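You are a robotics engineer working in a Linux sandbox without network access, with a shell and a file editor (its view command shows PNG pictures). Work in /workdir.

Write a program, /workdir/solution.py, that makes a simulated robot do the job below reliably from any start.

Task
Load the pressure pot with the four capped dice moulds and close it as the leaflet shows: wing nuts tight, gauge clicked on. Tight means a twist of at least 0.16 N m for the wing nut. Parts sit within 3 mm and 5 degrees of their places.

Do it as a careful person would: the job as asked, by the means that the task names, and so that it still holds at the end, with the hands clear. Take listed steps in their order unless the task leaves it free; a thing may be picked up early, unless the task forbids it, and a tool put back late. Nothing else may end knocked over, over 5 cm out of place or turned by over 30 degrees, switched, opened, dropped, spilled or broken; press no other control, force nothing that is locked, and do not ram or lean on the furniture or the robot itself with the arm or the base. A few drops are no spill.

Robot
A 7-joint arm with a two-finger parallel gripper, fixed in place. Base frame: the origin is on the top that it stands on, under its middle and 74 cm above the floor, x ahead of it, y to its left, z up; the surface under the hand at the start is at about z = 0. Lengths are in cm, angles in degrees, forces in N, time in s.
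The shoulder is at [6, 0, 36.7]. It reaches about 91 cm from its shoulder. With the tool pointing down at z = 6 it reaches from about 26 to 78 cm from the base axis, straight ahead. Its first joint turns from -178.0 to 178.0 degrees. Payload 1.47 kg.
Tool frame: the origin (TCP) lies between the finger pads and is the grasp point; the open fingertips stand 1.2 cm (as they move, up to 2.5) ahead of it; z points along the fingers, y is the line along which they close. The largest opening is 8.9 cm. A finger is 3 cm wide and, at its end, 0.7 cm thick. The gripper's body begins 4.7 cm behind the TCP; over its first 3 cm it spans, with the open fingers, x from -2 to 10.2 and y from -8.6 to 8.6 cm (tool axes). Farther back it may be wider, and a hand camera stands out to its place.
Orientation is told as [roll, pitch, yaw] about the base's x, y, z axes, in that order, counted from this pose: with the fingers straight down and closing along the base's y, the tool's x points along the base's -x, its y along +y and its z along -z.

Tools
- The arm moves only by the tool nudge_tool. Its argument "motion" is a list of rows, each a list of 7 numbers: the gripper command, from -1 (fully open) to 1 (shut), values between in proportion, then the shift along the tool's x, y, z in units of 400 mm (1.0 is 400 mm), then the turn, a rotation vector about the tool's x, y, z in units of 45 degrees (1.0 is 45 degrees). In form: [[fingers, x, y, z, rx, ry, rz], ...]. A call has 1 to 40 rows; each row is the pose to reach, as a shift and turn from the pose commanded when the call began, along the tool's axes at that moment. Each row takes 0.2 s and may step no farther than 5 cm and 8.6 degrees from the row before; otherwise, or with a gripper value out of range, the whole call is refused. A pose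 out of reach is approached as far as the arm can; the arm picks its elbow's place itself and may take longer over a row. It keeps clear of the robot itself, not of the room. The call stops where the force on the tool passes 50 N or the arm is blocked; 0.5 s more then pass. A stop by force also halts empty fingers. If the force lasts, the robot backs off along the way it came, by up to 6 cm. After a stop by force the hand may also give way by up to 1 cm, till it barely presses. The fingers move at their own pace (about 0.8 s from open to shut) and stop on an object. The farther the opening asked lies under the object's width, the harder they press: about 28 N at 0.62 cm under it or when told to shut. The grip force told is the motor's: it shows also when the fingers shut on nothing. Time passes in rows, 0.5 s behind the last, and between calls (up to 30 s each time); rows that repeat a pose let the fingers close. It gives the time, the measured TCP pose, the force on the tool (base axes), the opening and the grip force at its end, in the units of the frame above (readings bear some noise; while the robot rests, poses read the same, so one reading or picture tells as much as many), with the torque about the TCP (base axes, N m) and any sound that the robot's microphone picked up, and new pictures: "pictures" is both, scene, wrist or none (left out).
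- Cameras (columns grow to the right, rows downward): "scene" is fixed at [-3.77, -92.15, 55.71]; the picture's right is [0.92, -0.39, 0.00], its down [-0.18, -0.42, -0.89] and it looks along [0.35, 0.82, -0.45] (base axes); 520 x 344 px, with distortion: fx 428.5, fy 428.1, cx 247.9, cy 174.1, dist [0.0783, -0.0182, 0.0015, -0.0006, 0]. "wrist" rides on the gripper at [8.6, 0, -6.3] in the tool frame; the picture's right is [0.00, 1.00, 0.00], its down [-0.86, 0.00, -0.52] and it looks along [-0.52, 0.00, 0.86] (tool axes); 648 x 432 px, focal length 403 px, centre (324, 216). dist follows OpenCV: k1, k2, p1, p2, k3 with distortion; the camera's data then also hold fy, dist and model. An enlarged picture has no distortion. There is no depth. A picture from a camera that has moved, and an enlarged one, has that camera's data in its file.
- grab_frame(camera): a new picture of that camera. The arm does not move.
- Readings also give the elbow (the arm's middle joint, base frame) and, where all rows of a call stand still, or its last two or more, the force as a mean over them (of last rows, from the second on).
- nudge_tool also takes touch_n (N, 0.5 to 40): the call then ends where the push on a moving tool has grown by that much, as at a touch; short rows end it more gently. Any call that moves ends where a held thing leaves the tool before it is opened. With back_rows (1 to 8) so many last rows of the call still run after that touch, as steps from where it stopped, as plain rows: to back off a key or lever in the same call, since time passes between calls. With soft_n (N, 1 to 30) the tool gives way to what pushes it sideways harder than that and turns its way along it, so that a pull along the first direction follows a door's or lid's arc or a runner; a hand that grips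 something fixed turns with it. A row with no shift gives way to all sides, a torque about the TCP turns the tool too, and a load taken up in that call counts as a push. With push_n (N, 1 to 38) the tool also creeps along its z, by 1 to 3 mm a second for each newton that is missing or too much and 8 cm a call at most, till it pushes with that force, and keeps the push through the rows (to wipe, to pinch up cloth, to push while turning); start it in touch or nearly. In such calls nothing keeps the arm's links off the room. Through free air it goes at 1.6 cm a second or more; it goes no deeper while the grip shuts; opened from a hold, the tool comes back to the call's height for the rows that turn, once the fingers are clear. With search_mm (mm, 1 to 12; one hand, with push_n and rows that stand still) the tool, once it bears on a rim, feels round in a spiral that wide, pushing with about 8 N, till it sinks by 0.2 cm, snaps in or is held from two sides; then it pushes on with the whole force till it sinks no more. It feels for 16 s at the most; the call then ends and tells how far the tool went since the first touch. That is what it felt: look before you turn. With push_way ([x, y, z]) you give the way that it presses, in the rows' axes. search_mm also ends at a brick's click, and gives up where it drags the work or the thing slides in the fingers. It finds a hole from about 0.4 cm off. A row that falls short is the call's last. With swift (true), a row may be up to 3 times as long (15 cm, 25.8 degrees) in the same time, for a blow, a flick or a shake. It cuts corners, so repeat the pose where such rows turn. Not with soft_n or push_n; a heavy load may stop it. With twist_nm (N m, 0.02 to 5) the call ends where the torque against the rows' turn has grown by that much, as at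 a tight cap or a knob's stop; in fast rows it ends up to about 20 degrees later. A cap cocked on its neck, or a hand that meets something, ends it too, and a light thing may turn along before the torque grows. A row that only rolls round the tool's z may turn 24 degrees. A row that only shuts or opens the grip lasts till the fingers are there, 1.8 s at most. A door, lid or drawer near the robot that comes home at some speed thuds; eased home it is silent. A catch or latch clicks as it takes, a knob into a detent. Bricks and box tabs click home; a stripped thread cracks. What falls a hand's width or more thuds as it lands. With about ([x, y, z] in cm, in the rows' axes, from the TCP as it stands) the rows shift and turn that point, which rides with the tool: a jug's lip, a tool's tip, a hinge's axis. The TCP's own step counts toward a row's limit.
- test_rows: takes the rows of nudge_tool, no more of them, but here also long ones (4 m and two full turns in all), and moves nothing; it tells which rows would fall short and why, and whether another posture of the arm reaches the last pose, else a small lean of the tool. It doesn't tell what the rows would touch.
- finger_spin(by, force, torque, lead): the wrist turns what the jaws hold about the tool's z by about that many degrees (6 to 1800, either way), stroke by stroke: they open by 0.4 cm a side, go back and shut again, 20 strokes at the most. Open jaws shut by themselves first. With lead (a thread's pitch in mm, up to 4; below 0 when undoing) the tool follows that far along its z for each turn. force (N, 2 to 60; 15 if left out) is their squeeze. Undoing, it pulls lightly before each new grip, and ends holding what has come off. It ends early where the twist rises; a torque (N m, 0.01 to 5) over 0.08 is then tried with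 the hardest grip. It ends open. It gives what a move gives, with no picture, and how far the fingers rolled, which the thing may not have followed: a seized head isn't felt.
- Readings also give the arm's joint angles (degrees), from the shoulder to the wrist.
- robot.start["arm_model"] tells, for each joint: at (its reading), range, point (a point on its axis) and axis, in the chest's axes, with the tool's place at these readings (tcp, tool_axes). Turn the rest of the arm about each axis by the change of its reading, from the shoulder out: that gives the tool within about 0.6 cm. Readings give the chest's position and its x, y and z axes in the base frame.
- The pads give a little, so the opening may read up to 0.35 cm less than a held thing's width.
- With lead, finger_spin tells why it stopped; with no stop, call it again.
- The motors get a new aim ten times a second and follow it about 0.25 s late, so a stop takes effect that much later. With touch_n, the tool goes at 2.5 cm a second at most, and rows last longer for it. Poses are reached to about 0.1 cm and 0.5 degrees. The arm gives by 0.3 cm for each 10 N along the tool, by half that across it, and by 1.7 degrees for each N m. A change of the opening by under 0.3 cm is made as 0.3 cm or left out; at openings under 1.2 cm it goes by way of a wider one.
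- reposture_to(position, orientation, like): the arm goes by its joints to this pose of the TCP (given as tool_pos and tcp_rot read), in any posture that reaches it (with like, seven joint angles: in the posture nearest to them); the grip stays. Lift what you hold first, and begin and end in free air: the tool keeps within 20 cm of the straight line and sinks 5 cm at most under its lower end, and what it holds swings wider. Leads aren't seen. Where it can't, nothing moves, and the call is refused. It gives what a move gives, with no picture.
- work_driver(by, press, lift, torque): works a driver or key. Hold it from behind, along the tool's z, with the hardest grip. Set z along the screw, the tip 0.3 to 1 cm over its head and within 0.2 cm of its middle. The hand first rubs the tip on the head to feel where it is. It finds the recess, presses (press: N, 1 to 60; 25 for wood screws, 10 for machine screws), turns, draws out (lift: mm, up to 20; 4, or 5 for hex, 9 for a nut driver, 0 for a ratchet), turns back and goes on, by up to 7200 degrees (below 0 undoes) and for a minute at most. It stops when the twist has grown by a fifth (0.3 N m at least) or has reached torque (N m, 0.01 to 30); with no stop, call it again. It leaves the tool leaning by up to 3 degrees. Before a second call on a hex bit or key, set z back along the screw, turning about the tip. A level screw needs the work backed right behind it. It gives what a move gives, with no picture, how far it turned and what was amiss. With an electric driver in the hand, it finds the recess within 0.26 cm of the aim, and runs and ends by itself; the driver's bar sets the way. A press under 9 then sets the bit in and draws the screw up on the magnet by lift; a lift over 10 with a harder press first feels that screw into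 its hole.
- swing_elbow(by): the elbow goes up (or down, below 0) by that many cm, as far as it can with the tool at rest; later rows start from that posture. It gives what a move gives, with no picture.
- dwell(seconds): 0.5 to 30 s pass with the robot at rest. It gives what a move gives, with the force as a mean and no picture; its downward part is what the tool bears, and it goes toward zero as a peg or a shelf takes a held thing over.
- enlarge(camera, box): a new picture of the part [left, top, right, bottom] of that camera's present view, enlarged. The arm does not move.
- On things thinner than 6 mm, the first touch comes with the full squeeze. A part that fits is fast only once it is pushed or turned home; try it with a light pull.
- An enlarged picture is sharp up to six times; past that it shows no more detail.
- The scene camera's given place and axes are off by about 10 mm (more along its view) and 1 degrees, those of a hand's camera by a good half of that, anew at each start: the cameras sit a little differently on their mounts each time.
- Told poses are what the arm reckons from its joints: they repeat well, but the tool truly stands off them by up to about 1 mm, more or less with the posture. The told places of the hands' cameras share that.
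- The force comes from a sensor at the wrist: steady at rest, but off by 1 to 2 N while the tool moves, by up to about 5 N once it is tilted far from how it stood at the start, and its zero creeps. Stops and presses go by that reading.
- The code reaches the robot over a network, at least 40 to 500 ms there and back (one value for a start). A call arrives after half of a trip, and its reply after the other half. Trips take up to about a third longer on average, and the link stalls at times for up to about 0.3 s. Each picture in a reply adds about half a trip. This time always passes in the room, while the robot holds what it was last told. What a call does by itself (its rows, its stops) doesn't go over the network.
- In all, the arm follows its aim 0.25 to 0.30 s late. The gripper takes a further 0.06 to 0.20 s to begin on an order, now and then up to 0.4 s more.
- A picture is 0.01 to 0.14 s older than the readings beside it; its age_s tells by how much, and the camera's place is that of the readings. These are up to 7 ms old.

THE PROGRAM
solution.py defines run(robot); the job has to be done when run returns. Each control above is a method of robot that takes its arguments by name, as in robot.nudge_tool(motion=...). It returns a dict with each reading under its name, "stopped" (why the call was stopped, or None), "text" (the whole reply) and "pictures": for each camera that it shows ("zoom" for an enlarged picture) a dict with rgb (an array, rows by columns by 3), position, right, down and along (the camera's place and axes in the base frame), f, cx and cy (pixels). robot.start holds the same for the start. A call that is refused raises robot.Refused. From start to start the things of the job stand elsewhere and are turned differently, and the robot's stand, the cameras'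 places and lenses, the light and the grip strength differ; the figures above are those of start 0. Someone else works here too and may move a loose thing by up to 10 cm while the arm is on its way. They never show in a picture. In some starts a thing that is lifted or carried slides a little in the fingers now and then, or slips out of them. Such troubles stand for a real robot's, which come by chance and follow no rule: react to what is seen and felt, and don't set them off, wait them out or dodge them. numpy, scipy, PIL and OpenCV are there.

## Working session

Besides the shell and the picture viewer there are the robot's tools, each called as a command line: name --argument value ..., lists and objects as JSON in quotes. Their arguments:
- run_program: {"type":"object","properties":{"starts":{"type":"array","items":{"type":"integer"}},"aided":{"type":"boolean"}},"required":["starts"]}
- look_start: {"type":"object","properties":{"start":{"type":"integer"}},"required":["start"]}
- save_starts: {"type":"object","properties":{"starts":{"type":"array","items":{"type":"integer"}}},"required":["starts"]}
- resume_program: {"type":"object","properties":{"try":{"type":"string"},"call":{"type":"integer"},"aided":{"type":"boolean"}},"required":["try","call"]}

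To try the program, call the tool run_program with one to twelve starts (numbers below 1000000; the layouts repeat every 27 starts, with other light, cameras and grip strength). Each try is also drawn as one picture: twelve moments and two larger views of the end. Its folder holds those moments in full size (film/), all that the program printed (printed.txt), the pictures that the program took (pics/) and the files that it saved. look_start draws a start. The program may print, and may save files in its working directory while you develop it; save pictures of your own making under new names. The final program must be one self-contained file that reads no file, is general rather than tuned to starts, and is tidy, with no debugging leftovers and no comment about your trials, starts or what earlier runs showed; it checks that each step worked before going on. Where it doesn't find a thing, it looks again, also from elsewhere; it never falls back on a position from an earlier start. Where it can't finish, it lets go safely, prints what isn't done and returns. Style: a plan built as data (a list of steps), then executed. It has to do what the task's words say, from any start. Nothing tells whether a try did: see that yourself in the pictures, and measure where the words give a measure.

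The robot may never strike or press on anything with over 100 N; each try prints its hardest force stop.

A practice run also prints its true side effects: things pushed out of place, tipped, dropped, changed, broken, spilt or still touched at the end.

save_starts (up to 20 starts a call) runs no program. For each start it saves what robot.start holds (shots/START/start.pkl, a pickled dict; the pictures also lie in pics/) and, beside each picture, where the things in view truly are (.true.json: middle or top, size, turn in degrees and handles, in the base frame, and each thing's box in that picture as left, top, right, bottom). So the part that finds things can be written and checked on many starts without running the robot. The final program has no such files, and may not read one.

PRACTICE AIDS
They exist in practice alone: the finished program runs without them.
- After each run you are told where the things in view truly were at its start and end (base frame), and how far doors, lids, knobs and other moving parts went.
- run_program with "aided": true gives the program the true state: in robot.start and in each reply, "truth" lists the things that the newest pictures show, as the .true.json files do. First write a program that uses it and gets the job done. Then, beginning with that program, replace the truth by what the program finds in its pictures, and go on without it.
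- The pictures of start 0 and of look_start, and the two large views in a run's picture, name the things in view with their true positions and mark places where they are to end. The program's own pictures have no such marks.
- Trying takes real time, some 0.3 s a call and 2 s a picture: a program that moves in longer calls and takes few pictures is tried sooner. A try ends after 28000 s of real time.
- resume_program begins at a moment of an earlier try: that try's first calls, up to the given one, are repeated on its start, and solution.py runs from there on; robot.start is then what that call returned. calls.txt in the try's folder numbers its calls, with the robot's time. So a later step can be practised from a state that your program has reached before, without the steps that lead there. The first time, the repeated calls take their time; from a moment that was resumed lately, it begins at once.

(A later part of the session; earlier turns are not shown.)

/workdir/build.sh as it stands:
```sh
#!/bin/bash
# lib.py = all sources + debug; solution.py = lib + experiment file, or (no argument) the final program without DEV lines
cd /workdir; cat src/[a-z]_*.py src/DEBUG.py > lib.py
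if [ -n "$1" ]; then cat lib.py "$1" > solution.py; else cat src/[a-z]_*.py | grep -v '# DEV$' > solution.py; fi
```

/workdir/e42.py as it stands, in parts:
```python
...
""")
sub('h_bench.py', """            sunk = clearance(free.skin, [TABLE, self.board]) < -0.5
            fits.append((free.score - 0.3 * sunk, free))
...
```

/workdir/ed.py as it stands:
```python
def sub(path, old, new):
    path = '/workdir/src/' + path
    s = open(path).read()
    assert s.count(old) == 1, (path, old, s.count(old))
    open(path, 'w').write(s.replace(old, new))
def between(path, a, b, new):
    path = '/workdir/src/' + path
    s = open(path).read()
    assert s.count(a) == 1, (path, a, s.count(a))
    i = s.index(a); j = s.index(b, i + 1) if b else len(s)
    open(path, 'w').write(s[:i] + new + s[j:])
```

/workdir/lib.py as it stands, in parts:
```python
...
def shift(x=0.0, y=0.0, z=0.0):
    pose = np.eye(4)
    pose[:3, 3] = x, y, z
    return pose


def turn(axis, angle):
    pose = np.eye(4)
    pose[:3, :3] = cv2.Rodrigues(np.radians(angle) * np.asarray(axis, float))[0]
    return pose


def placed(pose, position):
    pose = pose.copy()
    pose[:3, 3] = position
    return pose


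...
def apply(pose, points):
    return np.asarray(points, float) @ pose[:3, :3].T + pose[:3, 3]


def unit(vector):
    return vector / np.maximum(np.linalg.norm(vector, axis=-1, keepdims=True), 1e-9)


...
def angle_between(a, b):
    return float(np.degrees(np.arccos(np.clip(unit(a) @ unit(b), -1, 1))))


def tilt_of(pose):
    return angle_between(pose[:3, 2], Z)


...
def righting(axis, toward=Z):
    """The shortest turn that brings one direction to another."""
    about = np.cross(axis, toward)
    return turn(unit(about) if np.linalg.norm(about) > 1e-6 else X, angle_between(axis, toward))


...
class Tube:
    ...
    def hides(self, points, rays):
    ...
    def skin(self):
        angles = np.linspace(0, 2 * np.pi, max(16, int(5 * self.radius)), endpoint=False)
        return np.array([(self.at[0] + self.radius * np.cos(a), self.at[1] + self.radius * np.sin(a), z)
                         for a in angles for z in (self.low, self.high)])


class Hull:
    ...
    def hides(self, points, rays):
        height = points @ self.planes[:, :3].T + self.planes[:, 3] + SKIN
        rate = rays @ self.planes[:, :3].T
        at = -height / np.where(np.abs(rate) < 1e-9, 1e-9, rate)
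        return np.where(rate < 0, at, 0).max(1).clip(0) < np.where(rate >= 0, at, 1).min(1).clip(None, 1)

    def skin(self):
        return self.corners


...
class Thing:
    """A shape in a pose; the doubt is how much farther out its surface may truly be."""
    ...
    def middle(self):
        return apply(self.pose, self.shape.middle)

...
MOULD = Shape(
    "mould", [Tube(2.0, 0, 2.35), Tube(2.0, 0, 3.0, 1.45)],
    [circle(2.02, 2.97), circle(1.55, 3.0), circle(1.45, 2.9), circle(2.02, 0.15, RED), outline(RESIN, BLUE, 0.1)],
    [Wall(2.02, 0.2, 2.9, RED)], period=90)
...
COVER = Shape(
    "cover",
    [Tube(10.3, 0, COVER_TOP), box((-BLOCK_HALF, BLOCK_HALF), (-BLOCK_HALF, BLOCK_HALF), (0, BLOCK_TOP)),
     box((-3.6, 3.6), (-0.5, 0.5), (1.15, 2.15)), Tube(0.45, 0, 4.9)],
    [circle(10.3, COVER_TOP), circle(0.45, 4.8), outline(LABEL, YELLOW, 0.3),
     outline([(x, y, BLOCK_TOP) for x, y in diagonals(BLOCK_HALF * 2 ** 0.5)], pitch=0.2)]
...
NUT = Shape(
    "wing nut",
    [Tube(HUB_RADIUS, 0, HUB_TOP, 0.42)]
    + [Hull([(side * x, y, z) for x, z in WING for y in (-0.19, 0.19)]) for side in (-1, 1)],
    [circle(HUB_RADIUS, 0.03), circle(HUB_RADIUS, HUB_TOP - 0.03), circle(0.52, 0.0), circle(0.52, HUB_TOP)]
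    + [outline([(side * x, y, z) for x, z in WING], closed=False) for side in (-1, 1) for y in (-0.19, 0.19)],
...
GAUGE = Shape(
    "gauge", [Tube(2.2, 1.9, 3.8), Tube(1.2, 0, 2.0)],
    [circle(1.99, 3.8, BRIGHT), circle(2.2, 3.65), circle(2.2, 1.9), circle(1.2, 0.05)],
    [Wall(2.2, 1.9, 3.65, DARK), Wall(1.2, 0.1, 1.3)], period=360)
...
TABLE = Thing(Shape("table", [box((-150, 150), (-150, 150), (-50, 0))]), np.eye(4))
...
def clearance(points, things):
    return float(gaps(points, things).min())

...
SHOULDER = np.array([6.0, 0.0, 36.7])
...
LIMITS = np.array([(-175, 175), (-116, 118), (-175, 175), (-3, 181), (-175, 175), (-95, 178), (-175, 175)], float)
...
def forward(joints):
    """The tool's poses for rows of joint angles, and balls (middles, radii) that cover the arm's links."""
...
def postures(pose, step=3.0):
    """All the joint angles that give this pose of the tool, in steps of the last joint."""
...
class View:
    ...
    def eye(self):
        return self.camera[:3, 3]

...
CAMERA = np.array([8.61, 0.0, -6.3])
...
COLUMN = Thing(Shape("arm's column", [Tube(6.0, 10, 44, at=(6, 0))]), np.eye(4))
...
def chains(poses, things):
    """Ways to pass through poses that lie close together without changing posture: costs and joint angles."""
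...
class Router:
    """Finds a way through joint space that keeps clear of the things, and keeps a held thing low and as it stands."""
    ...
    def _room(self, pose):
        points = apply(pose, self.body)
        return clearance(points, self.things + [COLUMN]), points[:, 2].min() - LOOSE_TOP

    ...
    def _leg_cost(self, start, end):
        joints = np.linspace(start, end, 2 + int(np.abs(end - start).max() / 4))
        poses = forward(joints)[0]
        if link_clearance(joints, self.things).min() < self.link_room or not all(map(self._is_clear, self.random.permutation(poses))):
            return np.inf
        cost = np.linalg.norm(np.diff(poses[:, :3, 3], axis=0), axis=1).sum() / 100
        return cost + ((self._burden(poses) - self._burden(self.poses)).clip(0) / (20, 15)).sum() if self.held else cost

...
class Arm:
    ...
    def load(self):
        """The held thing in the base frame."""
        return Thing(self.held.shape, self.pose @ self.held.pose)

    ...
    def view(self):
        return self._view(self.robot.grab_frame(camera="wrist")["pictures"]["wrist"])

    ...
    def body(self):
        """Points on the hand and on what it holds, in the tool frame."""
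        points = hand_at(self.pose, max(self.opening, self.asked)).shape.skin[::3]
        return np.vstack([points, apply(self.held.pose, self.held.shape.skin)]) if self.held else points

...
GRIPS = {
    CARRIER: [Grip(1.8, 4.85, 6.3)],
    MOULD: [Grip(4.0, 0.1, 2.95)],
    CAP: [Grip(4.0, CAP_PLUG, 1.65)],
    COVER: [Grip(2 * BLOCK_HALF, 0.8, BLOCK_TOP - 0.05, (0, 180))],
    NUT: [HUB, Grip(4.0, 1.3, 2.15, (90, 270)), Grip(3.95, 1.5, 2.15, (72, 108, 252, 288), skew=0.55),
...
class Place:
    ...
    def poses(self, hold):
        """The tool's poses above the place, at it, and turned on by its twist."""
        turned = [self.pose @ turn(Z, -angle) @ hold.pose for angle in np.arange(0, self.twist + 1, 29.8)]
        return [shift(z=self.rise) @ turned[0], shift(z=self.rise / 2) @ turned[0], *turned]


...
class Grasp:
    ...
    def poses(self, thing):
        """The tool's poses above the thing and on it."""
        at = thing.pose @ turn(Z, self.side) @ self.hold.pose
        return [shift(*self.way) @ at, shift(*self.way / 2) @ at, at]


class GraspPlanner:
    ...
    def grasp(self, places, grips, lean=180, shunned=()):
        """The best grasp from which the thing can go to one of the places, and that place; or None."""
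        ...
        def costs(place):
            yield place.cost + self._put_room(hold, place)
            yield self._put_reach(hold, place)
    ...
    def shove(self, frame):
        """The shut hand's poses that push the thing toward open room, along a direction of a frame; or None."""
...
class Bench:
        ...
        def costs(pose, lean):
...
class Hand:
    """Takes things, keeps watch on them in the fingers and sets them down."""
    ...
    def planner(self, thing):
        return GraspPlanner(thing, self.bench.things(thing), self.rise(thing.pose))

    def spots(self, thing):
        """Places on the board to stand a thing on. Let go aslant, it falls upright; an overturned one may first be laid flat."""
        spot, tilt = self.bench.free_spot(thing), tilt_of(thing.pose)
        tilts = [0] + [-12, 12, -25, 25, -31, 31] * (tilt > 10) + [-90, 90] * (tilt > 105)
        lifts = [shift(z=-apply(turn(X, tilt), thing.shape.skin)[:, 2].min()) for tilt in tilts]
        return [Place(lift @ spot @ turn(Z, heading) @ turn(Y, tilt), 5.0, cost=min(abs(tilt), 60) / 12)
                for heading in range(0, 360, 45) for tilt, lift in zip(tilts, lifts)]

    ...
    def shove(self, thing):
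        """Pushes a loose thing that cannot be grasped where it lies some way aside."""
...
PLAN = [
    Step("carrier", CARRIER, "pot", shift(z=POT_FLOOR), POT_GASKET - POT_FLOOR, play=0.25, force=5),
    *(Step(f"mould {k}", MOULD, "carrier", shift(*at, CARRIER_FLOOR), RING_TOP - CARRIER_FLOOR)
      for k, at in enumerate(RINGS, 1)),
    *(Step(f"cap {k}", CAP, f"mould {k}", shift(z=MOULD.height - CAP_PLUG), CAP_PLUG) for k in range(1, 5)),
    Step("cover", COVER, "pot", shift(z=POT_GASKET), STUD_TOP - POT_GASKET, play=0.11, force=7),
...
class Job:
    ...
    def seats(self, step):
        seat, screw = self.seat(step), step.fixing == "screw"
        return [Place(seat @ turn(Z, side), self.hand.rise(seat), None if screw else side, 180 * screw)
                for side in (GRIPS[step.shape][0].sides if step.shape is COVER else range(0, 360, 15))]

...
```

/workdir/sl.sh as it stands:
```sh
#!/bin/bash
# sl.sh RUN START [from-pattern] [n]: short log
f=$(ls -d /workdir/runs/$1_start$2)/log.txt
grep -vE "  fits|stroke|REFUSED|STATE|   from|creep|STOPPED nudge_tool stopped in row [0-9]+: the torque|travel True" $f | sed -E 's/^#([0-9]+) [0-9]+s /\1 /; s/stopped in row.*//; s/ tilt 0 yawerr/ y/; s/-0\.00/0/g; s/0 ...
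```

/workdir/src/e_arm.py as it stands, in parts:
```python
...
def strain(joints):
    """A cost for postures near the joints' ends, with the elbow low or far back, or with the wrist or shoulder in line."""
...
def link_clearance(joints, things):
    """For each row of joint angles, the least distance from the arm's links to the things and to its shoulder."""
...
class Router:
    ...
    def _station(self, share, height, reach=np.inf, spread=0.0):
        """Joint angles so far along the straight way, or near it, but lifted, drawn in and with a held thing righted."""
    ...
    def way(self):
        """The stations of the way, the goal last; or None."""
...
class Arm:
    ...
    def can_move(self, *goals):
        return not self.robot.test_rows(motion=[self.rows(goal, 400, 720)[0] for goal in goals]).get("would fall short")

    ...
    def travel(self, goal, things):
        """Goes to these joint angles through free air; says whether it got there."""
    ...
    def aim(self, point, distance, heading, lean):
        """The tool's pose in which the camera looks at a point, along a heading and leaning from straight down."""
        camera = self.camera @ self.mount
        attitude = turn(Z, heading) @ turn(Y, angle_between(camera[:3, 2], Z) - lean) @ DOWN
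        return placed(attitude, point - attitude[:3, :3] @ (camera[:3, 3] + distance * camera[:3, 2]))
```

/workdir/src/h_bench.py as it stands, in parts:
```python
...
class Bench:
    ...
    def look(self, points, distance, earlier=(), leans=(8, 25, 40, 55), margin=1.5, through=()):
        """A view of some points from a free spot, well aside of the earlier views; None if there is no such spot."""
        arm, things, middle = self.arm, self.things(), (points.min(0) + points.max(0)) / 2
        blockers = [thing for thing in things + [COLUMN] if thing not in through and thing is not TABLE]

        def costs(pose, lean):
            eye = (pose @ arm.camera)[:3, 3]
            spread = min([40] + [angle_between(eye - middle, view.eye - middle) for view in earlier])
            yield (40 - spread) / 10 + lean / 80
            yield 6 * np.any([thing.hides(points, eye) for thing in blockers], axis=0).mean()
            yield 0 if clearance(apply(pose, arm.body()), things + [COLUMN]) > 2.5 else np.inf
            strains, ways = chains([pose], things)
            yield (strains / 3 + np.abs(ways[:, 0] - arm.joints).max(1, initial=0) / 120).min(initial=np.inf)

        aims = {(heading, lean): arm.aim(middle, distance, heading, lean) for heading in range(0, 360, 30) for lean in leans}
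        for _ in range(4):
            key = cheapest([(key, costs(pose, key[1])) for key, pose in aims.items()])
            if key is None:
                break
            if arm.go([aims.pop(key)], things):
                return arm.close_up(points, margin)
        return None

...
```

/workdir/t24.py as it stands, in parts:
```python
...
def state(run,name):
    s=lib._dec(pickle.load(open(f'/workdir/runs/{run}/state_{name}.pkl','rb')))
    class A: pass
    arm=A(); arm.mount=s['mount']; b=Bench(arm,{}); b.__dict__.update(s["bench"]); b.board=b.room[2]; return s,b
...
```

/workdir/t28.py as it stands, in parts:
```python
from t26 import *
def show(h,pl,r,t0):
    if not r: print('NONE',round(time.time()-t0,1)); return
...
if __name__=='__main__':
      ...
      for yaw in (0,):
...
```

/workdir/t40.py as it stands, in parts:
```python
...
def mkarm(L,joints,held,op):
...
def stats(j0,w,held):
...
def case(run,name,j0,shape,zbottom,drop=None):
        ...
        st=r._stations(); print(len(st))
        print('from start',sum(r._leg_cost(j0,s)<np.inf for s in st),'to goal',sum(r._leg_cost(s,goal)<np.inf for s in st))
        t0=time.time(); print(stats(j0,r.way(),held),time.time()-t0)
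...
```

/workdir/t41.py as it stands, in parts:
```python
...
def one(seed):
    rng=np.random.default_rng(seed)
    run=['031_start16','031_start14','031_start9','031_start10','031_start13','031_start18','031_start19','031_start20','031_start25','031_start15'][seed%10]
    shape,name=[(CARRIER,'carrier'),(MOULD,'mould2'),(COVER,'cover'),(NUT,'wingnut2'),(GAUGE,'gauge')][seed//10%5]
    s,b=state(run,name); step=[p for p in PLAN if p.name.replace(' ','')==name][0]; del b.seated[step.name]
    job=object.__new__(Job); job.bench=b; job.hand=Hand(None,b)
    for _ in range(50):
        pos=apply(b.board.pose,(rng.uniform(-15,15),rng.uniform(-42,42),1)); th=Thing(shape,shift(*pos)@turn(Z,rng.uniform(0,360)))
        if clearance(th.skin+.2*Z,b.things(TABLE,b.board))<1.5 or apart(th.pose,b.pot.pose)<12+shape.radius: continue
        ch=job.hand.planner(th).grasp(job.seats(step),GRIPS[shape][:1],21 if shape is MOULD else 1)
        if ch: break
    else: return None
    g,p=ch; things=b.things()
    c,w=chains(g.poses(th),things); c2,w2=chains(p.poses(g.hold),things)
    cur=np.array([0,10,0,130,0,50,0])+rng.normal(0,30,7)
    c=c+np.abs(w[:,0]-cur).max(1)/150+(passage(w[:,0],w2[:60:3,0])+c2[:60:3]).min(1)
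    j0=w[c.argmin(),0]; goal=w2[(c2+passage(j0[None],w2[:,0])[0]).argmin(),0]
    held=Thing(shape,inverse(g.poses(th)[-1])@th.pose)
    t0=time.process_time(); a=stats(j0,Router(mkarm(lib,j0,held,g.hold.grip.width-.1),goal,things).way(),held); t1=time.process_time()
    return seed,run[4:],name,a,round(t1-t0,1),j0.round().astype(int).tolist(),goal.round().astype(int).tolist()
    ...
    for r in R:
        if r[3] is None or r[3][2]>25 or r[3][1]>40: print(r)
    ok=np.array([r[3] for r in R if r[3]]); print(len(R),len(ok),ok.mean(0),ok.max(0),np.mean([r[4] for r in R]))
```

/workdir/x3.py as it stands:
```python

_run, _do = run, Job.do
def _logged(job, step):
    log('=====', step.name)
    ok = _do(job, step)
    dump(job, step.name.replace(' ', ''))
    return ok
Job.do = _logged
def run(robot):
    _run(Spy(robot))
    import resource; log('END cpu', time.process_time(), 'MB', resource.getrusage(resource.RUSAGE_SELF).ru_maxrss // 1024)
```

```bash
cd /workdir && python - <<'E'
from ed import *
between('e_arm.py','''    def _station(self, share''','''    def way(self):''','''    def _station(self, joints, share, height, reach):
        """Joint angles near the given ones, but lifted, at a distance from the shoulder and with a held thing righted."""
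        pose, between = forward(joints)[0][0], self.poses[0] + share * (self.poses[1] - self.poses[0])
        out = pose[:2, 3] - SHOULDER[:2]
        position = *SHOULDER[:2] + unit(out) * (reach or np.linalg.norm(out)), max(height, between[2, 3])
        if self.held:
            pose = righting((pose @ self.held.pose)[:3, 2], (between @ self.held.pose)[:3, 2]) @ pose
        near = postures(placed(pose, position))
        return near[np.argsort(np.linalg.norm(near - joints, axis=1) + 10 * strain(near))[:1]] if len(near) else near

    def _stations(self):
        """Joint angles to go by: some near the straight way, and some at random."""
        (start, goal), stations = self.ends, []
        for share, height, reach in itertools.product(np.linspace(0, 1, 5), (17, 22, 28, 36), (None, 33, 45)):
            stations.append(self._station(start + share * (goal - start), share, height, reach))
        for spread in np.linspace(12, 45, 100):
            share, height, reach = self.random.uniform((0, 15, 25), (1, 30, 50))
            joints = start + share * (goal - start) + self.random.normal((0, -8, 0, -8, 0, 0, 0), spread)
            stations += [joints.clip(LIMITS[:, 0] + 1, LIMITS[:, 1] - 1), self._station(joints, share, height, reach)]
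        stations = np.unique(np.vstack(stations), axis=0)
        stations = stations[link_clearance(stations, self.things) > self.link_room]
        return stations[list(map(self._is_clear, forward(stations)[0]))]

''')
between('e_arm.py','''        for _ in range(4):
            if not np.isfinite''','''    def aim(''','''        for _ in range(4):
            joints = ways[costs.argmin(), 0]
            if self.travel(joints, things) and (len(poses) == 1 or self.can_move(*poses[1:])):
                return True
            costs[np.abs(ways[:, 0] - joints).max(1) < 20] += 2
        return False

''')
E
./build.sh x3.py; time python t41.py
```

```text
(12, 'start9', 'mould2', (3, 22, 35, 207), 4.7, [-22, 13, -44, 148, 20, 34, -9], [-109, 45, 103, 154, 125, -45, -6])
(17, 'start20', 'mould2', (2, 39, 62, 187), 4.7, [-22, 6, -24, 155, -12, 26, -39], [-85, 50, 109, 161, 115, -49, 33])
(20, 'start16', 'cover', (3, 56, 65, 262), 4.2, [-11, 25, 70, 153, -55, 29, 39], [58, 35, -103, 152, -132, -48, 6])
(21, 'start14', 'cover', (3, 25, 35, 185), 5.2, [-21, 33, -41, 125, 38, 35, 105], [-110, 35, 103, 152, 131, -49, 123])
(22, 'start9', 'cover', None, 6.4, [27, 5, 23, 160, -7, 16, 96], [56, 44, -103, 154, -124, -55, -3])
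(27, 'start20', 'cover', (3, 24, 39, 209), 4.4, [15, 23, 44, 140, -36, 28, -15], [85, 49, -108, 159, -122, -58, 18])
(28, 'start25', 'cover', None, 4.0, [-2, 27, 38, 132, -34, 31, 51], [56, 44, -103, 154, -124, -55, -3])
(29, 'start15', 'cover', (3, 27, 37, 217), 5.7, [-5, 29, 45, 134, -40, 32, 33], [56, 44, -103, 154, -124, -55, -3])
(31, 'start14', 'wingnut2', (2, 32, 47, 173), 10.4, [-53, 41, 1, 100, -1, 39, -114], [64, -40, -54, 169, 135, -47, -159])
(34, 'start13', 'wingnut2', (2, 18, 30, 171), 7.5, [96, 40, -58, 133, 59, 40, -15], [63, -40, -54, 169, 135, -47, -159])
(35, 'start18', 'wingnut2', (4, 22, 30, 285), 8.8, [-24, 45, -29, 101, 30, 42, 111], [64, -40, -55, 169, 134, -47, -159])
(39, 'start15', 'wingnut2', (2, 21, 32, 250), 10.7, [13, 44, -71, 146, 72, 44, 84], [64, -40, -55, 169, 135, -47, -159])
(42, 'start9', 'gauge', (3, 22, 30, 180), 6.5, [-20, 40, -39, 112, 37, 41, 108], [-116, 39, 112, 150, 136, -57, 120])
(46, 'start19', 'gauge', (3, 22, 29, 183), 5.4, [-72, 42, 23, 100, -23, 43, 45], [59, 48, -111, 151, -129, -63, 0])
(47, 'start20', 'gauge', (3, 22, 26, 214), 4.7, [-4, 14, 35, 147, -22, 22, 63], [82, 65, -115, 158, -122, -75, 12])
(61, 'start14', 'mould2', (3, 22, 29, 204), 4.6, [49, -6, -15, 171, -31, 22, -42], [-108, 47, 103, 155, 123, -47, -3])
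(62, 'start9', 'mould2', (3, 51, 88, 243), 5.3, [82, -1, -63, 166, -48, 12, -81], [-109, 45, 103, 154, 125, -45, -6])
(63, 'start10', 'mould2', (3, 32, 39, 178), 3.9, [-14, 3, -21, 159, 16, 27, 24], [-53, 57, 103, 158, 104, -59, 63])
(64, 'start13', 'mould2', (4, 23, 44, 216), 3.7, [27, 16, -33, 145, -2, 24, -72], [-107, 51, 103, 155, 119, -50, 0])
(68, 'start25', 'mould2', None, 4.5, [55, 4, -12, 158, -21, 24, -45], [-108, 47, 103, 155, 122, -47, -3])
(69, 'start15', 'mould2', (2, 28, 47, 263), 4.3, [49, 5, -20, 157, -26, 19, -66], [-108, 47, 103, 155, 122, -47, -3])
(71, 'start14', 'cover', (3, 27, 37, 233), 3.4, [-10, 28, 48, 136, -42, 31, 69], [56, 44, -103, 154, -124, -55, -3])
(74, 'start13', 'cover', (3, 27, 37, 191), 3.3, [-5, 25, 48, 139, -41, 29, -27], [56, 44, -103, 154, -124, -55, -3])
(75, 'start18', 'cover', None, 3.2, [-22, 30, 58, 140, -51, 33, -12], [58, 38, -103, 153, -129, -50, 3])
(77, 'start20', 'cover', (3, 28, 35, 235), 3.7, [-81, 30, 33, 126, -30, 32, 21], [85, 49, -108, 159, -122, -58, 18])
(78, 'start25', 'cover', None, 3.4, [-33, 27, 71, 153, -58, 30, 84], [58, 35, -103, 152, -132, -48, 6])
(80, 'start16', 'wingnut2', (3, 19, 28, 255), 8.1, [-42, 44, -19, 97, 20, 42, 96], [63, -40, -54, 169, 135, -47, -159])
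(84, 'start13', 'wingnut2', (1, 17, 26, 85), 5.6, [106, 38, -62, 140, 62, 38, -96], [63, -40, -54, 169, 135, -47, -159])
(86, 'start19', 'wingnut2', (2, 25, 37, 108), 6.0, [-4, 37, -48, 127, 48, 37, -129], [64, -40, -55, 168, 135, -47, -159])
(92, 'start9', 'gauge', (3, 22, 32, 164), 5.3, [-91, 37, 32, 113, -31, 39, 15], [59, 47, -111, 151, -129, -63, 0])
(93, 'start10', 'gauge', None, 4.0, [-41, 30, 57, 138, -48, 34, -6], [113, 45, -111, 151, -131, -61, -21])
(97, 'start20', 'gauge', (3, 22, 29, 211), 4.1, [-76, 30, 39, 127, -35, 34, -99], [82, 65, -115, 158, -122, -75, 12])
(99, 'start15', 'gauge', (4, 56, 52, 243), 3.5, [-65, 26, 59, 144, -47, 30, -21], [61, 44, -112, 151, -132, -60, -27])
91 85 [  2.59  22.96  16.11 141.25] [  4  56  88 285] 4.504395604395604
real	4m37.803s
user	8m51.011s
sys	0m0.754s
```

```bash
cd /workdir && cat > t42.py <<'E'
from t40 import *
for run,name,shape,zb,j0,goal in (('031_start25','mould2',MOULD,6,[55,4,-12,158,-21,24,-45],[-108,47,103,155,122,-47,-3]),('031_start25','cover',COVER,6,[-2,27,38,132,-34,31,51],[56,44,-103,154,-124,-55,-3]),('031_start10','gauge',GAUGE,6,[-41,30,57,138,-48,34,-6],[113,45,-111,151,-131,-61,-21])):
    b,j0,held=case(run,name,j0,shape,zb,name.replace('2',' 2'))
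    things=b.things(); goal=np.array(goal,float)
    r=Router(mkarm(lib,j0,held,3.9),goal,things)
    print(name,r.poses[:,:3,3].round(),r.room,r.link_room,link_clearance(r.ends,things))
    st=r._stations(); print(len(st))
    a=np.array([r._leg_cost(j0,s) for s in st]); h=np.array([r._leg_cost(s,goal) for s in st])
    print('from start',np.isfinite(a).sum(),'to goal',np.isfinite(h).sum(),'both',np.isfinite(a+h).sum())
    for s,c in list(zip(st[np.isfinite(h)],h[np.isfinite(h)]))[:14]: print('  ',s.round(),forward(s)[0][0][:3,3].round(),round(c,1))
    n=0;ok=[];why=[0,0,0]
    rng=np.random.default_rng(0)
    for _ in range(300):
        i=rng.choice(np.flatnonzero(np.isfinite(a))); j=rng.choice(np.flatnonzero(np.isfinite(h)))
        c=r._leg_cost(st[i],st[j])
        if c<np.inf: ok.append((round(a[i]+c+h[j],1),stats(j0,[st[i],st[j],goal],held)))
        else:
            J=np.linspace(st[i],st[j],20); P=forward(J)[0]; R=np.array([r._room(p) for p in P]).min(0)
            why[0]+=link_clearance(J,things).min()<r.link_room; why[1]+=R[0]<2.5; why[2]+=R[1]<2.5
    print(len(ok),sorted(ok)[:3],why)
E
python t42.py
```

```text
mould2 [[29. 20. 10.]
 [29. -7. 17.]] [[2.71 0.5 ]
 [3.   6.85]] 0.7 [12.03  4.22]
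173
from start 70 to goal 51 both 1
   [-150.   57.  103.  123.  127.  -72.  -15.] [ 14. -35.  28.] 1.0
   [-149.   19.   62.   97.  125.  -75.   21.] [-16. -41.  42.] 4.3
   [-146.   61.   82.   96.  127.  -73.  -51.] [  2. -45.  23.] 1.1
   [-143.   47.   99.  133.  134.  -59.  -30.] [ 20. -28.  23.] 0.6
   [-143.   58.   84.  125.  120.  -59.  -33.] [ 14. -35.  17.] 0.5
   [-142.   42.  104.  148.  134.  -47.  -27.] [ 22. -19.  19.] 0.3
   [-140.   58.  107.  126.  132.  -76.  -45.] [ 20. -29.  29.] 1.0
   [-133.   18.  100.  148.  104.  -73.   26.] [ 14. -34.  32.] 4.8
   [-129.   64.   83.  107.  124.  -78.  -96.] [ 16. -38.  20.] 0.8
   [-125.   35.   87.  124.  121.  -54.  -21.] [ 25. -37.  24.] 1.9
   [-115.    7.  104.  115.  127.  -87.  -25.] [ 28. -26.  46.] 5.7
   [-114.   53.  131.  134.  144.  -78.  -12.] [29. -7. 36.] 1.3
   [-114.   54.  122.  145.  137.  -67.   -9.] [29. -7. 28.] 0.7
   [-113.   18.   77.  150.  103.  -64.   15.] [ 13. -33.  24.] 4.1
29 [(np.float64(4.7), (3, 23, 40, 260)), (np.float64(5.5), (3, 27, 41, 339)), (np.float64(5.5), (3, 27, 41, 339))] [np.int64(14), np.int64(267), np.int64(8)]
cover [[ 41.  28.  10.]
 [ 27. -10.  18.]] [[3.   0.5 ]
 [2.83 8.13]] 0.7 [11.79 12.81]
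150
from start 21 to goal 58 both 0
   [-106.   48.  -64.   94. -134.  -68.  -60.] [-31. -26.  22.] 1.1
   [ -83.   45.  -92.  127. -129.  -66.   42.] [-23. -17.  24.] 0.9
   [ -71.   74.  -86.  104. -105.  -82.   18.] [-16. -39.  17.] 1.2
   [ -61.   52.  -72.   96. -128.  -72.   30.] [ -5. -44.  23.] 0.9
   [ -39.   52.  -76.  108. -125.  -68. -102.] [  7. -41.  20.] 0.6
   [ -27.   41.  -71.  107. -137.  -65.   -6.] [ 16. -39.  24.] 0.7
   [ -25.   50.  -83.  129. -121.  -61.    6.] [  8. -34.  18.] 0.4
   [ -23.   39. -141.  142.  -73.  -70.  -20.] [-16. -38.  55.] 7.7
   [ -13.   59.  -86.  131. -113.  -67.   48.] [ 16. -33.  16.] 0.4
   [  -6.   45.  -64.   88. -138.  -73.   33.] [ 39. -32.  26.] 0.8
   [  -3.   66.  -80.  108. -110.  -75.  -36.] [ 33. -33.  16.] 0.6
   [  -2.   23. -134.  171. -118.  -65.   -4.] [ 12. -21.  24.] 3.1
   [  -1.   52.  -80.  115. -123.  -68.   -9.] [ 29. -32.  20.] 0.4
   [   2.   30.  -90.  123. -145.  -62.  -21.] [ 18. -30.  27.] 0.8
3 [(np.float64(5.0), (3, 26, 39, 307)), (np.float64(5.1), (3, 26, 41, 278)), (np.float64(13.2), (3, 51, 59, 269))] [np.int64(28), np.int64(297), np.int64(166)]
gauge [[45. 14. 11.]
 [26. 10. 22.]] [[ 2.79  0.5 ]
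 [ 3.   11.41]] 0.7 [8.61 4.19]
184
from start 12 to goal 92 both 0
   [-122.   38.  -86.  124. -136.  -61.  -39.] [-28.   4.  24.] 1.2
   [ -26.   52.  -71.   95. -129.  -73.   -3.] [ 23. -42.  23.] 1.0
   [ -19.   69.  -87.  101. -111.  -84.   -6.] [ 24. -41.  21.] 1.1
   [ -15.   40.  -70.  106. -138.  -65.  -57.] [ 25. -36.  24.] 0.8
   [ -10.   51.  -75.  109. -126.  -67. -141.] [ 27. -36.  20.] 0.7
   [   3.   40.  -82.  138. -130.  -43.   -9.] [ 17. -29.  15.] 1.0
   [  21.   44.  -61.   87. -140.  -73.    3.] [ 51. -12.  26.] 0.9
   [  24.   37.  -61.  113. -140.  -54.  -54.] [ 43. -13.  18.] 0.6
   [  25.   46.  -87.  126. -128.  -65.  -12.] [ 33. -21.  21.] 0.4
   [  29.   54.  -88.  128. -119.  -68.   24.] [ 35. -19.  19.] 0.4
   [  31.   15. -151.  138.    8.   55.   51.] [-13. -34.  28.] 6.1
   [  31.   40. -149.  139.  -80.  -76.  -39.] [ 22. -37.  58.] 7.7
   [  33.   52.  -80.  114. -124.  -68.  -39.] [ 43. -14.  20.] 0.5
   [  34.   66. -103.  127. -117.   -9. -129.] [ 33. -46.  37.] 6.5
16 [(np.float64(4.5), (3, 28, 32, 292)), (np.float64(4.5), (3, 28, 36, 242)), (np.float64(4.6), (3, 28, 35, 301))] [np.int64(113), np.int64(278), np.int64(222)]
```

```bash
cd /workdir && python - <<'E'
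from ed import *
between('e_arm.py','''        heap, reached, tries = ''','''class Arm:''','''        heap, reached, patience = [(0.0, 0.0, True, [0])], set(), 3000
        while heap:
            bound, cost, tried, way = heapq.heappop(heap)
            if way[-1] in reached or bound == np.inf or not tried and patience < 0:
                continue
            if not tried:
                extra, patience = self._leg_cost(*stations[way[-2:]]), patience - 1
                heapq.heappush(heap, (bound + extra, cost + extra, True, way))
                if extra + home[way[-1]] < np.inf:
                    patience = min(patience, 400)
            elif way[-1] == 1:
                return stations[way[1:]]
            else:
                reached.add(way[-1])
                heapq.heappush(heap, (cost + home[way[-1]], 0.0, True, way + [1]))
                for index, span in enumerate(spans[way[-1], 2:], 2):
                    heapq.heappush(heap, (cost + span + hope[index], cost + span, False, way + [index]))
        return None


''')
E
./build.sh x3.py; time python t41.py
```

```text
(12, 'start9', 'mould2', (3, 20, 28, 194), 5.3, [-22, 13, -44, 148, 20, 34, -9], [-109, 45, 103, 154, 125, -45, -6])
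(17, 'start20', 'mould2', (2, 39, 62, 187), 4.1, [-22, 6, -24, 155, -12, 26, -39], [-85, 50, 109, 161, 115, -49, 33])
(20, 'start16', 'cover', (3, 56, 65, 262), 4.5, [-11, 25, 70, 153, -55, 29, 39], [58, 35, -103, 152, -132, -48, 6])
(21, 'start14', 'cover', (3, 25, 35, 185), 4.3, [-21, 33, -41, 125, 38, 35, 105], [-110, 35, 103, 152, 131, -49, 123])
(22, 'start9', 'cover', (3, 20, 30, 222), 6.3, [27, 5, 23, 160, -7, 16, 96], [56, 44, -103, 154, -124, -55, -3])
(27, 'start20', 'cover', (3, 24, 39, 209), 4.9, [15, 23, 44, 140, -36, 28, -15], [85, 49, -108, 159, -122, -58, 18])
(28, 'start25', 'cover', (3, 24, 29, 239), 5.3, [-2, 27, 38, 132, -34, 31, 51], [56, 44, -103, 154, -124, -55, -3])
(29, 'start15', 'cover', (3, 27, 37, 217), 4.3, [-5, 29, 45, 134, -40, 32, 33], [56, 44, -103, 154, -124, -55, -3])
(31, 'start14', 'wingnut2', (2, 32, 47, 173), 6.7, [-53, 41, 1, 100, -1, 39, -114], [64, -40, -54, 169, 135, -47, -159])
(34, 'start13', 'wingnut2', (2, 18, 30, 171), 5.1, [96, 40, -58, 133, 59, 40, -15], [63, -40, -54, 169, 135, -47, -159])
(35, 'start18', 'wingnut2', (4, 22, 30, 285), 6.9, [-24, 45, -29, 101, 30, 42, 111], [64, -40, -55, 169, 134, -47, -159])
(39, 'start15', 'wingnut2', (2, 21, 32, 250), 8.1, [13, 44, -71, 146, 72, 44, 84], [64, -40, -55, 169, 135, -47, -159])
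(42, 'start9', 'gauge', (3, 22, 30, 180), 5.1, [-20, 40, -39, 112, 37, 41, 108], [-116, 39, 112, 150, 136, -57, 120])
(46, 'start19', 'gauge', (3, 22, 29, 183), 4.7, [-72, 42, 23, 100, -23, 43, 45], [59, 48, -111, 151, -129, -63, 0])
(47, 'start20', 'gauge', (3, 22, 26, 214), 4.6, [-4, 14, 35, 147, -22, 22, 63], [82, 65, -115, 158, -122, -75, 12])
(61, 'start14', 'mould2', (3, 22, 29, 204), 5.6, [49, -6, -15, 171, -31, 22, -42], [-108, 47, 103, 155, 123, -47, -3])
(62, 'start9', 'mould2', (3, 51, 88, 243), 6.7, [82, -1, -63, 166, -48, 12, -81], [-109, 45, 103, 154, 125, -45, -6])
(64, 'start13', 'mould2', (4, 23, 44, 216), 4.3, [27, 16, -33, 145, -2, 24, -72], [-107, 51, 103, 155, 119, -50, 0])
(68, 'start25', 'mould2', (4, 22, 29, 206), 6.3, [55, 4, -12, 158, -21, 24, -45], [-108, 47, 103, 155, 122, -47, -3])
(69, 'start15', 'mould2', (4, 22, 30, 214), 6.1, [49, 5, -20, 157, -26, 19, -66], [-108, 47, 103, 155, 122, -47, -3])
(71, 'start14', 'cover', (3, 27, 37, 233), 4.4, [-10, 28, 48, 136, -42, 31, 69], [56, 44, -103, 154, -124, -55, -3])
(74, 'start13', 'cover', (3, 27, 37, 191), 3.8, [-5, 25, 48, 139, -41, 29, -27], [56, 44, -103, 154, -124, -55, -3])
(75, 'start18', 'cover', (3, 23, 31, 288), 7.2, [-22, 30, 58, 140, -51, 33, -12], [58, 38, -103, 153, -129, -50, 3])
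(77, 'start20', 'cover', (3, 28, 35, 235), 5.1, [-81, 30, 33, 126, -30, 32, 21], [85, 49, -108, 159, -122, -58, 18])
(78, 'start25', 'cover', None, 15.1, [-33, 27, 71, 153, -58, 30, 84], [58, 35, -103, 152, -132, -48, 6])
(80, 'start16', 'wingnut2', (3, 19, 28, 255), 7.4, [-42, 44, -19, 97, 20, 42, 96], [63, -40, -54, 169, 135, -47, -159])
(84, 'start13', 'wingnut2', (1, 17, 26, 85), 4.9, [106, 38, -62, 140, 62, 38, -96], [63, -40, -54, 169, 135, -47, -159])
(86, 'start19', 'wingnut2', (2, 25, 37, 108), 5.0, [-4, 37, -48, 127, 48, 37, -129], [64, -40, -55, 168, 135, -47, -159])
(92, 'start9', 'gauge', (3, 22, 32, 164), 5.5, [-91, 37, 32, 113, -31, 39, 15], [59, 47, -111, 151, -129, -63, 0])
(93, 'start10', 'gauge', (3, 25, 35, 288), 6.6, [-41, 30, 57, 138, -48, 34, -6], [113, 45, -111, 151, -131, -61, -21])
(97, 'start20', 'gauge', (3, 22, 29, 211), 4.1, [-76, 30, 39, 127, -35, 34, -99], [82, 65, -115, 158, -122, -75, 12])
(99, 'start15', 'gauge', (3, 25, 31, 255), 5.1, [-65, 26, 59, 144, -47, 30, -21], [61, 44, -112, 151, -132, -60, -27])
91 90 [  2.63  22.39  16.19 146.58] [  4  56  88 288] 4.457142857142858
real	4m31.572s
user	8m37.656s
sys	0m0.668s
```

```bash
cd /workdir && python - <<'E'
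from ed import *
sub('e_arm.py','if extra + home[way[-1]] < np.inf:','if cost + extra + home[way[-1]] < 6:')
E
./build.sh x3.py; sed -i 's/r\[3\]\[2\]>25 or/r[3][2]>36 or/' t41.py; time python t41.py
```

```text
(20, 'start16', 'cover', (4, 30, 43, 254), 16.5, [-11, 25, 70, 153, -55, 29, 39], [58, 35, -103, 152, -132, -48, 6])
(74, 'start13', 'cover', (3, 27, 37, 191), 20.2, [-5, 25, 48, 139, -41, 29, -27], [56, 44, -103, 154, -124, -55, -3])
(78, 'start25', 'cover', None, 17.1, [-33, 27, 71, 153, -58, 30, 84], [58, 35, -103, 152, -132, -48, 6])
(86, 'start19', 'wingnut2', (2, 25, 37, 108), 5.9, [-4, 37, -48, 127, 48, 37, -129], [64, -40, -55, 168, 135, -47, -159])
91 90 [  2.8   21.16  14.1  148.63] [  5  30  43 288] 7.725274725274725
real	7m21.409s
user	13m42.077s
sys	0m0.759s
```

```bash
cd /workdir && ls runs/031_start26/*.pkl; ./sl.sh 031 26 "===== wing nut 4" 40 200
```

```text
runs/031_start26/state_cap1.pkl
runs/031_start26/state_cap2.pkl
runs/031_start26/state_cap3.pkl
runs/031_start26/state_cap4.pkl
runs/031_start26/state_carrier.pkl
runs/031_start26/state_cover.pkl
runs/031_start26/state_mould1.pkl
runs/031_start26/state_mould2.pkl
runs/031_start26/state_mould3.pkl
runs/031_start26/state_mould4.pkl
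runs/031_start26/state_wingnut1.pkl
runs/031_start26/state_wingnut2.pkl
runs/031_start26/state_wingnut3.pkl
runs/031_start26/state_wingnut4.pkl
1405 ===== wing nut 4
1441 pot [26.53 19.96 8.80] -89.86 .77 moved [.01 .03] -.07 mount [.28 .23 -1.46] [-.24 .23 .24] | err [.03 -.04 -.05] y .14
1448 survey [('gau', 42, 28, .64), ('win', 13, 21, .43)]
1448 inspect wing nut 0 [12.80 21.20 2.10] tilt 0 score .43 | err [-7.30 -5.10 -8.40] y -15.00
1467 inspect wing nut 2 [20.88 22.26 10.15] tilt 80.69 score .38 | err [.78 -4.04 -.35] y 45.57
1475 inspect wing nut 2 [21.00 18.29 8.91] tilt 83.81 score .40 | err [.90 -8.01 -1.59] y 72.83
1525 pot [26.53 19.99 8.79] -89.55 .77 moved [-.03 .01] .62 mount [.28 .23 -1.46] [-.24 .23 .24] | err [.03 -.01 -.06] y .45
1533 survey [('gau', 42, 28, .72), ('win', 16, 19, .52)]
1533 inspect wing nut 0 [15.60 18.80 2.10] tilt 0 score .52 | err [-4.50 -7.50 -8.40] y -15.00
1533 TROUBLE wing nut 4 no wing nut is in sight
1541 pot [26.54 19.98 8.79] -89.56 .73 moved [.01 -.01] -.01 mount [.28 .23 -1.46] [-.24 .23 .24] | err [.03 -.02 -.06] y .44
1591 pot [26.54 19.97 8.79] -89.70 .77 moved [-.02 .03] .51 mount [.28 .23 -1.46] [-.24 .23 .24] | err [.04 -.03 -.06] y .30
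1599 survey [('gau', 42, 28, .68), ('win', 16, 5, .51), ('win', 13, 21, .46)]
1599 inspect wing nut 0 [16.40 5.40 2.10] tilt 0 score .51 | err [-16.50 -8.30 -8.40] y -81.00
1599 inspect wing nut 0 [12.80 21.00 2.10] tilt 0 score .46 | err [-7.30 -5.30 -8.40] y -15.00
1618 inspect wing nut 2 [20.69 22.17 9.64] tilt 110.62 score .38 | err [.59 -4.13 -.86] y 21.00
1625 inspect wing nut 2 [21.00 18.27 8.91] tilt 84.98 score .40 | err [.90 -8.03 -1.59] y 73.11
1659 pot [26.52 19.98 8.78] -89.76 .77 moved [0 .05] .28 mount [.28 .23 -1.46] [-.24 .23 .24] | err [.02 -.02 -.07] y .24
1667 survey [('gau', 42, 28, .59), ('win', 17, 7, .51)]
1667 inspect wing nut 0 [16.60 7.00 2.10] tilt 0 score .51 | err [-16.30 -6.70 -8.40] y -81.00
1667 TROUBLE wing nut 4 no wing nut is in sight
1675 pot [26.54 19.98 8.78] -89.70 .74 moved [.03 0] .06 mount [.28 .23 -1.46] [-.24 .23 .24] | err [.04 -.02 -.07] y .30
1712 pot [26.53 19.99 8.78] -89.72 .79 moved [-.01 .02] .24 mount [.28 .23 -1.46] [-.24 .23 .24] | err [.03 -.01 -.07] y .28
1719 survey [('gau', 42, 28, .65), ('win', 16, 5, .51)]
1719 inspect wing nut 0 [16.20 5.40 2.10] tilt 0 score .51 | err [-16.70 -8.30 -8.40] y -81.00
1738 inspect wing nut 2 [20.69 22.22 9.49] tilt 110.48 score .37 | err [.59 -4.08 -1.01] y 20.14
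1745 inspect wing nut 2 [21.03 18.31 8.87] tilt 84.86 score .42 | err [.93 -7.99 -1.63] y 73.15
1746 TROUBLE wing nut 4 there is no way to grasp it
1796 pot [26.52 19.96 8.77] -89.74 .77 moved [.05 .02] 1.70 mount [.28 .23 -1.46] [-.24 .23 .24] | err [.02 -.04 -.08] y .26
1803 survey [('gau', 42, 28, .71), ('win', 17, 7, .56), ('win', 15, 19, .5)]
1804 inspect wing nut 0 [16.60 7.00 2.10] tilt 0 score .56 | err [-16.30 -6.70 -8.40] y -81.00
1804 inspect wing nut 0 [15.40 19.20 2.10] tilt 0 score .50 | err [-4.70 -7.10 -8.40] y -15.00
1847 pot [26.52 19.98 8.77] -89.87 .80 moved [-.01 .03] -.06 mount [.28 .23 -1.46] [-.24 .23 .24] | err [.02 -.03 -.08] y .13
1854 survey [('gau', 42, 28, .68), ('win', 13, 21, .45), ('win', 12, -7, .4)]
1854 inspect wing nut 0 [12.80 20.60 2.10] tilt 0 score .45 | err [-7.30 -5.70 -8.40] y -15.00
1854 inspect wing nut 0 [11.80 -6.60 2.10] tilt 0 score .40 | err [-21.10 -20.30 -8.40] y -81.00
1874 inspect wing nut 2 [21.10 17.87 8.75] tilt 80.38 score .35 | err [1.00 -8.43 -1.75] y 61.77
1880 inspect wing nut 2 [21.02 22.33 9.02] tilt 130.60 score .30 | err [.92 -3.97 -1.48] y 33.96
1888 inspect wing nut 2 [32.80 26.38 10.44] tilt 1.00 score .79 | err [0 -.02 -.06] y -.37
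1922 pot [26.50 20.02 8.77] -92.77 .46 moved [-.06 .09] -4.88 mount [.28 .23 -1.46] [-.24 .23 .24] | err [-.01 -.01 0] y -2.77
```

```bash
cd /workdir && python - <<'E'
import json,glob
for st in (0,5,7,8,10,20,23,26):
    seen={}
    for f in glob.glob(f'shots/{st}/pics/*.true.json'):
        d=json.load(open(f)); d=d if isinstance(d,list) else d.get('things',d)
        for t in d:
            if t['name'] in('wing nut','pressure pot'): seen[(t['name'],*[round(c,1) for c in t['centre']])]=(t.get('tilt'),t.get('yaw'))
    print(st,seen)
E
cat > t43.py <<'E'
from t40 import *
s,b=state('031_start26','wingnut3')
print([(t.shape.name,t.middle.round(1)) for t in b.loose])
nut=Thing(NUT,shift(16.7,6.2,1)@turn(Z,0)); b.loose=[nut]
arm=mkarm(lib,np.zeros(7),None,8.88); arm.mount=s['mount']
cam=np.eye(4); cam[:3,:3]=np.array([[0,1,0],[-.857,0,-.515],[-.515,0,.857]]).T; cam[:3,3]=CAMERA; arm.camera=cam
things=b.things(); points=nut.skin[NUT.skin[:,2]>.9]; blockers=[t for t in things+[COLUMN] if t is not nut and t is not TABLE]
for d in (20.3,25,30,36):
  for lean in (8,25,40,55):
    row=''
    for h in range(0,360,30):
        pose=arm.aim(nut.middle,d,h,lean); eye=(pose@cam)[:3,3]
        hid=np.any([t.hides(points,eye) for t in blockers],0).mean()
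        cl=clearance(apply(pose,arm.body()),things+[COLUMN]); c=chains([pose],things)[0]
        row+=' '+('H' if hid>.5 else '.')+('C' if cl<2.5 else '.')+('R' if not len(c) else '.')
    print(d,lean,row)
E
python t43.py
```

```text
0 {('wing nut', 9.1, -14.2, 1.1): (0, 66.0), ('wing nut', 24.7, -34.6, 2.1): (0, -49.0), ('wing nut', 8.3, -26.2, 1.1): (0, 103.0), ('wing nut', 20.4, -42.9, 2.1): (0, -58.0), ('pressure pot', 26.5, 0.0, 6.0): (0, -90.0)}
5 {('wing nut', 8.9, -16.2, 1.1): (0, 20.0), ('wing nut', 22.1, -5.2, 2.1): (0, -18.0), ('wing nut', 10.1, -27.2, 1.1): (0, -144.0), ('wing nut', 17.1, -33.5, 2.1): (0, 60.0), ('pressure pot', 26.5, 10.0, 6.0): (0, -90.0)}
7 {('wing nut', 23.7, -18.9, 2.1): (0, 57.0), ('wing nut', 11.2, -30.9, 1.1): (3, 167.0), ('wing nut', 10.9, -18.7, 1.1): (0, -156.0), ('wing nut', 37.9, -25.2, 2.1): (0, 163.0)}
8 {('wing nut', -6.7, -22.2, 1.1): (0, -44.0), ('wing nut', -13.6, -27.7, 1.1): (0, -127.0), ('wing nut', 0.2, -22.1, 2.1): (0, 5.0), ('wing nut', -7.6, -36.2, 2.1): (0, -144.0), ('pressure pot', 25.8, -11.7, 6.0): (0, -135.0)}
10 {('wing nut', 21.5, -19.7, 2.1): (0, 92.0), ('pressure pot', 26.5, 10.0, 6.0): (0, -90.0)}
20 {('wing nut', 18.9, -15.8, 2.1): (0, -71.0), ('wing nut', 12.0, -14.7, 1.6): (51, -173.0), ('wing nut', 9.9, -33.1, 0.7): (121, -101.0), ('wing nut', 10.9, -43.8, 0.8): (90, -90.0)}
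23 {('pressure pot', 26.5, 10.0, 6.0): (0, -90.0)}
26 {('wing nut', 9.1, -15.2, 1.1): (0, -39.0), ('wing nut', 25.0, 2.0, 2.1): (0, -62.0), ('wing nut', 23.4, -25.9, 0.7): (121, 15.0), ('pressure pot', 26.5, 20.0, 6.0): (0, -90.0)}
[('gauge', array([41.6, 27.6,  2.9]))]
20.3 8  .C. .C. .C. .C. .C. .C. .CR .CR .CR .C. .C. .C.
20.3 25  HC. HC. .C. .C. .C. .C. .C. .CR .CR .C. .C. HC.
20.3 40  HCR HCR HCR .C. .C. .C. .C. .C. .C. .C. HC. HC.
20.3 55  HCR HCR HCR .C. .C. .C. .C. HC. HC. .C. HC. HCR
25 8  .C. .C. .C. ... .C. .C. .CR .CR .CR .C. .C. .C.
25 25  HC. HC. .C. .C. .C. .C. .C. .C. .C. .C. .C. HC.
25 40  HCR HCR HCR .C. .C. ... ... ... ... ... HC. HC.
25 55  HCR HCR HCR .C. ... ... .C. HC. HC. .C. HC. HCR
30 8  .C. .C. .C. .C. .C. .C. .CR .CR .CR .C. .C. .C.
30 25  HC. HCR .C. .C. .C. .C. ... ... ... .C. .C. HC.
30 40  HCR HCR HCR .C. ... ... ... ... ... ... H.. HC.
30 55  HCR HCR HC. .C. ... ... ... HC. HC. ... H.. HCR
36 8  .C. .C. .C. .C. .C. .C. .CR .CR .CR .C. .C. .C.
36 25  HCR HCR .CR .C. .C. ... ... ... ... ... .C. HC.
36 40  HCR HCR HCR .C. ... ... ... ... ... ... H.. HC.
36 55  HCR HC. HC. ... ... ... ... H.. H.. ... H.. HCR
```

```bash
cd /workdir && python - <<'E'
from ed import *
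sub('h_bench.py','''        def costs(pose, lean):
            eye = (pose @ arm.camera)[:3, 3]
            spread = min([40] + [angle_between(eye - middle, view.eye - middle) for view in earlier])
            yield (40 - spread) / 10 + lean / 80
''','''        def costs(pose, lean, farther):
            eye = (pose @ arm.camera)[:3, 3]
            spread = min([40] + [angle_between(eye - middle, view.eye - middle) for view in earlier])
            yield (40 - spread) / 10 + lean / 80 + farther / 4
''')
sub('h_bench.py','''        aims = {(heading, lean): arm.aim(middle, distance, heading, lean) for heading in range(0, 360, 30) for lean in leans}
''','''        aims = {(heading, lean, farther): arm.aim(middle, distance + farther, heading, lean)
                for heading in range(0, 360, 30) for lean in leans for farther in (0, 5, 10, 16)}
''')
sub('h_bench.py','costs(pose, key[1])','costs(pose, *key[1:])')
E
./build.sh x3.py; grep -o '"name": "wing nut"[^}]*' -r runs/031_start26/*.json 2>/dev/null | head -3; ls runs/031_start26 | head -30
cat > t44.py <<'E'
from t40 import *
s,b=state('031_start26','wingnut3'); h=Hand(None,b)
job=object.__new__(Job); job.bench=b; job.hand=h; step=PLAN[-2]
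for yaw in range(0,180,30):
    nut=Thing(NUT,shift(16.7,6.2,1)@turn(Z,yaw)); b.loose=[nut]
    t0=time.time(); pl=h.planner(nut); print(yaw,'direct',bool(pl.grasp(job.seats(step),GRIPS[NUT][:1],1)),end=' '); r=pl.grasp(h.spots(nut),GRIPS[NUT]); show(h,pl,r,t0)
    if not r:
        t0=time.time(); p=pl.shove(b.board.pose); print('   shove',p and ((p[4]-p[2])[:3,3].round(1),round(180-tilt_of(p[2]))),round(time.time()-t0,1))
E
python t44.py
```

```text
calls.txt
film
film.png
log.txt
pics
printed.txt
solution.py
state_cap1.pkl
state_cap2.pkl
state_cap3.pkl
state_cap4.pkl
state_carrier.pkl
state_cover.pkl
state_mould1.pkl
state_mould2.pkl
state_mould3.pkl
state_mould4.pkl
state_wingnut1.pkl
state_wingnut2.pkl
state_wingnut3.pkl
state_wingnut4.pkl
0 direct False w 0.38 lean 5 tip [-1.5  0.   1.5] side 180 open 2.38 pick 5 put 5 res 0 [1.9 0.3 0.  0.3 0.  0.2] 5.6
30 direct False w 3.95 lean 50 tip [-1.05  0.    1.86] side 288 open 4.8500000000000005 pick 50 put 50 res 0 [1.  0.7 0.  0.2 0.  0. ] 4.6
60 direct False w 4.0 lean 60 tip [-0.72  0.    2.2 ] side 270 open 4.9 pick 60 put 60 res 0 [1.2 0.7 0.  0.3 0.1 0. ] 4.8
90 direct False w 4.0 lean -5 tip [0.   0.   1.35] side 90 open 4.9 pick -5 put -5 res 0 [0.3 0.3 0.  0.5 0.  0.5] 2.8
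120 direct False w 3.95 lean -5 tip [-0.74  0.    1.31] side 72 open 5.95 pick -5 put -5 res 0 [0.2 1.2 0.  0.5 0.  0.3] 4.4
150 direct False w 0.38 lean 20 tip [1.5  0.   1.05] side 180 open 1.28 pick 20 put 20 res 0 [0.5 0.3 0.2 0.3 0.  0. ] 3.2
```

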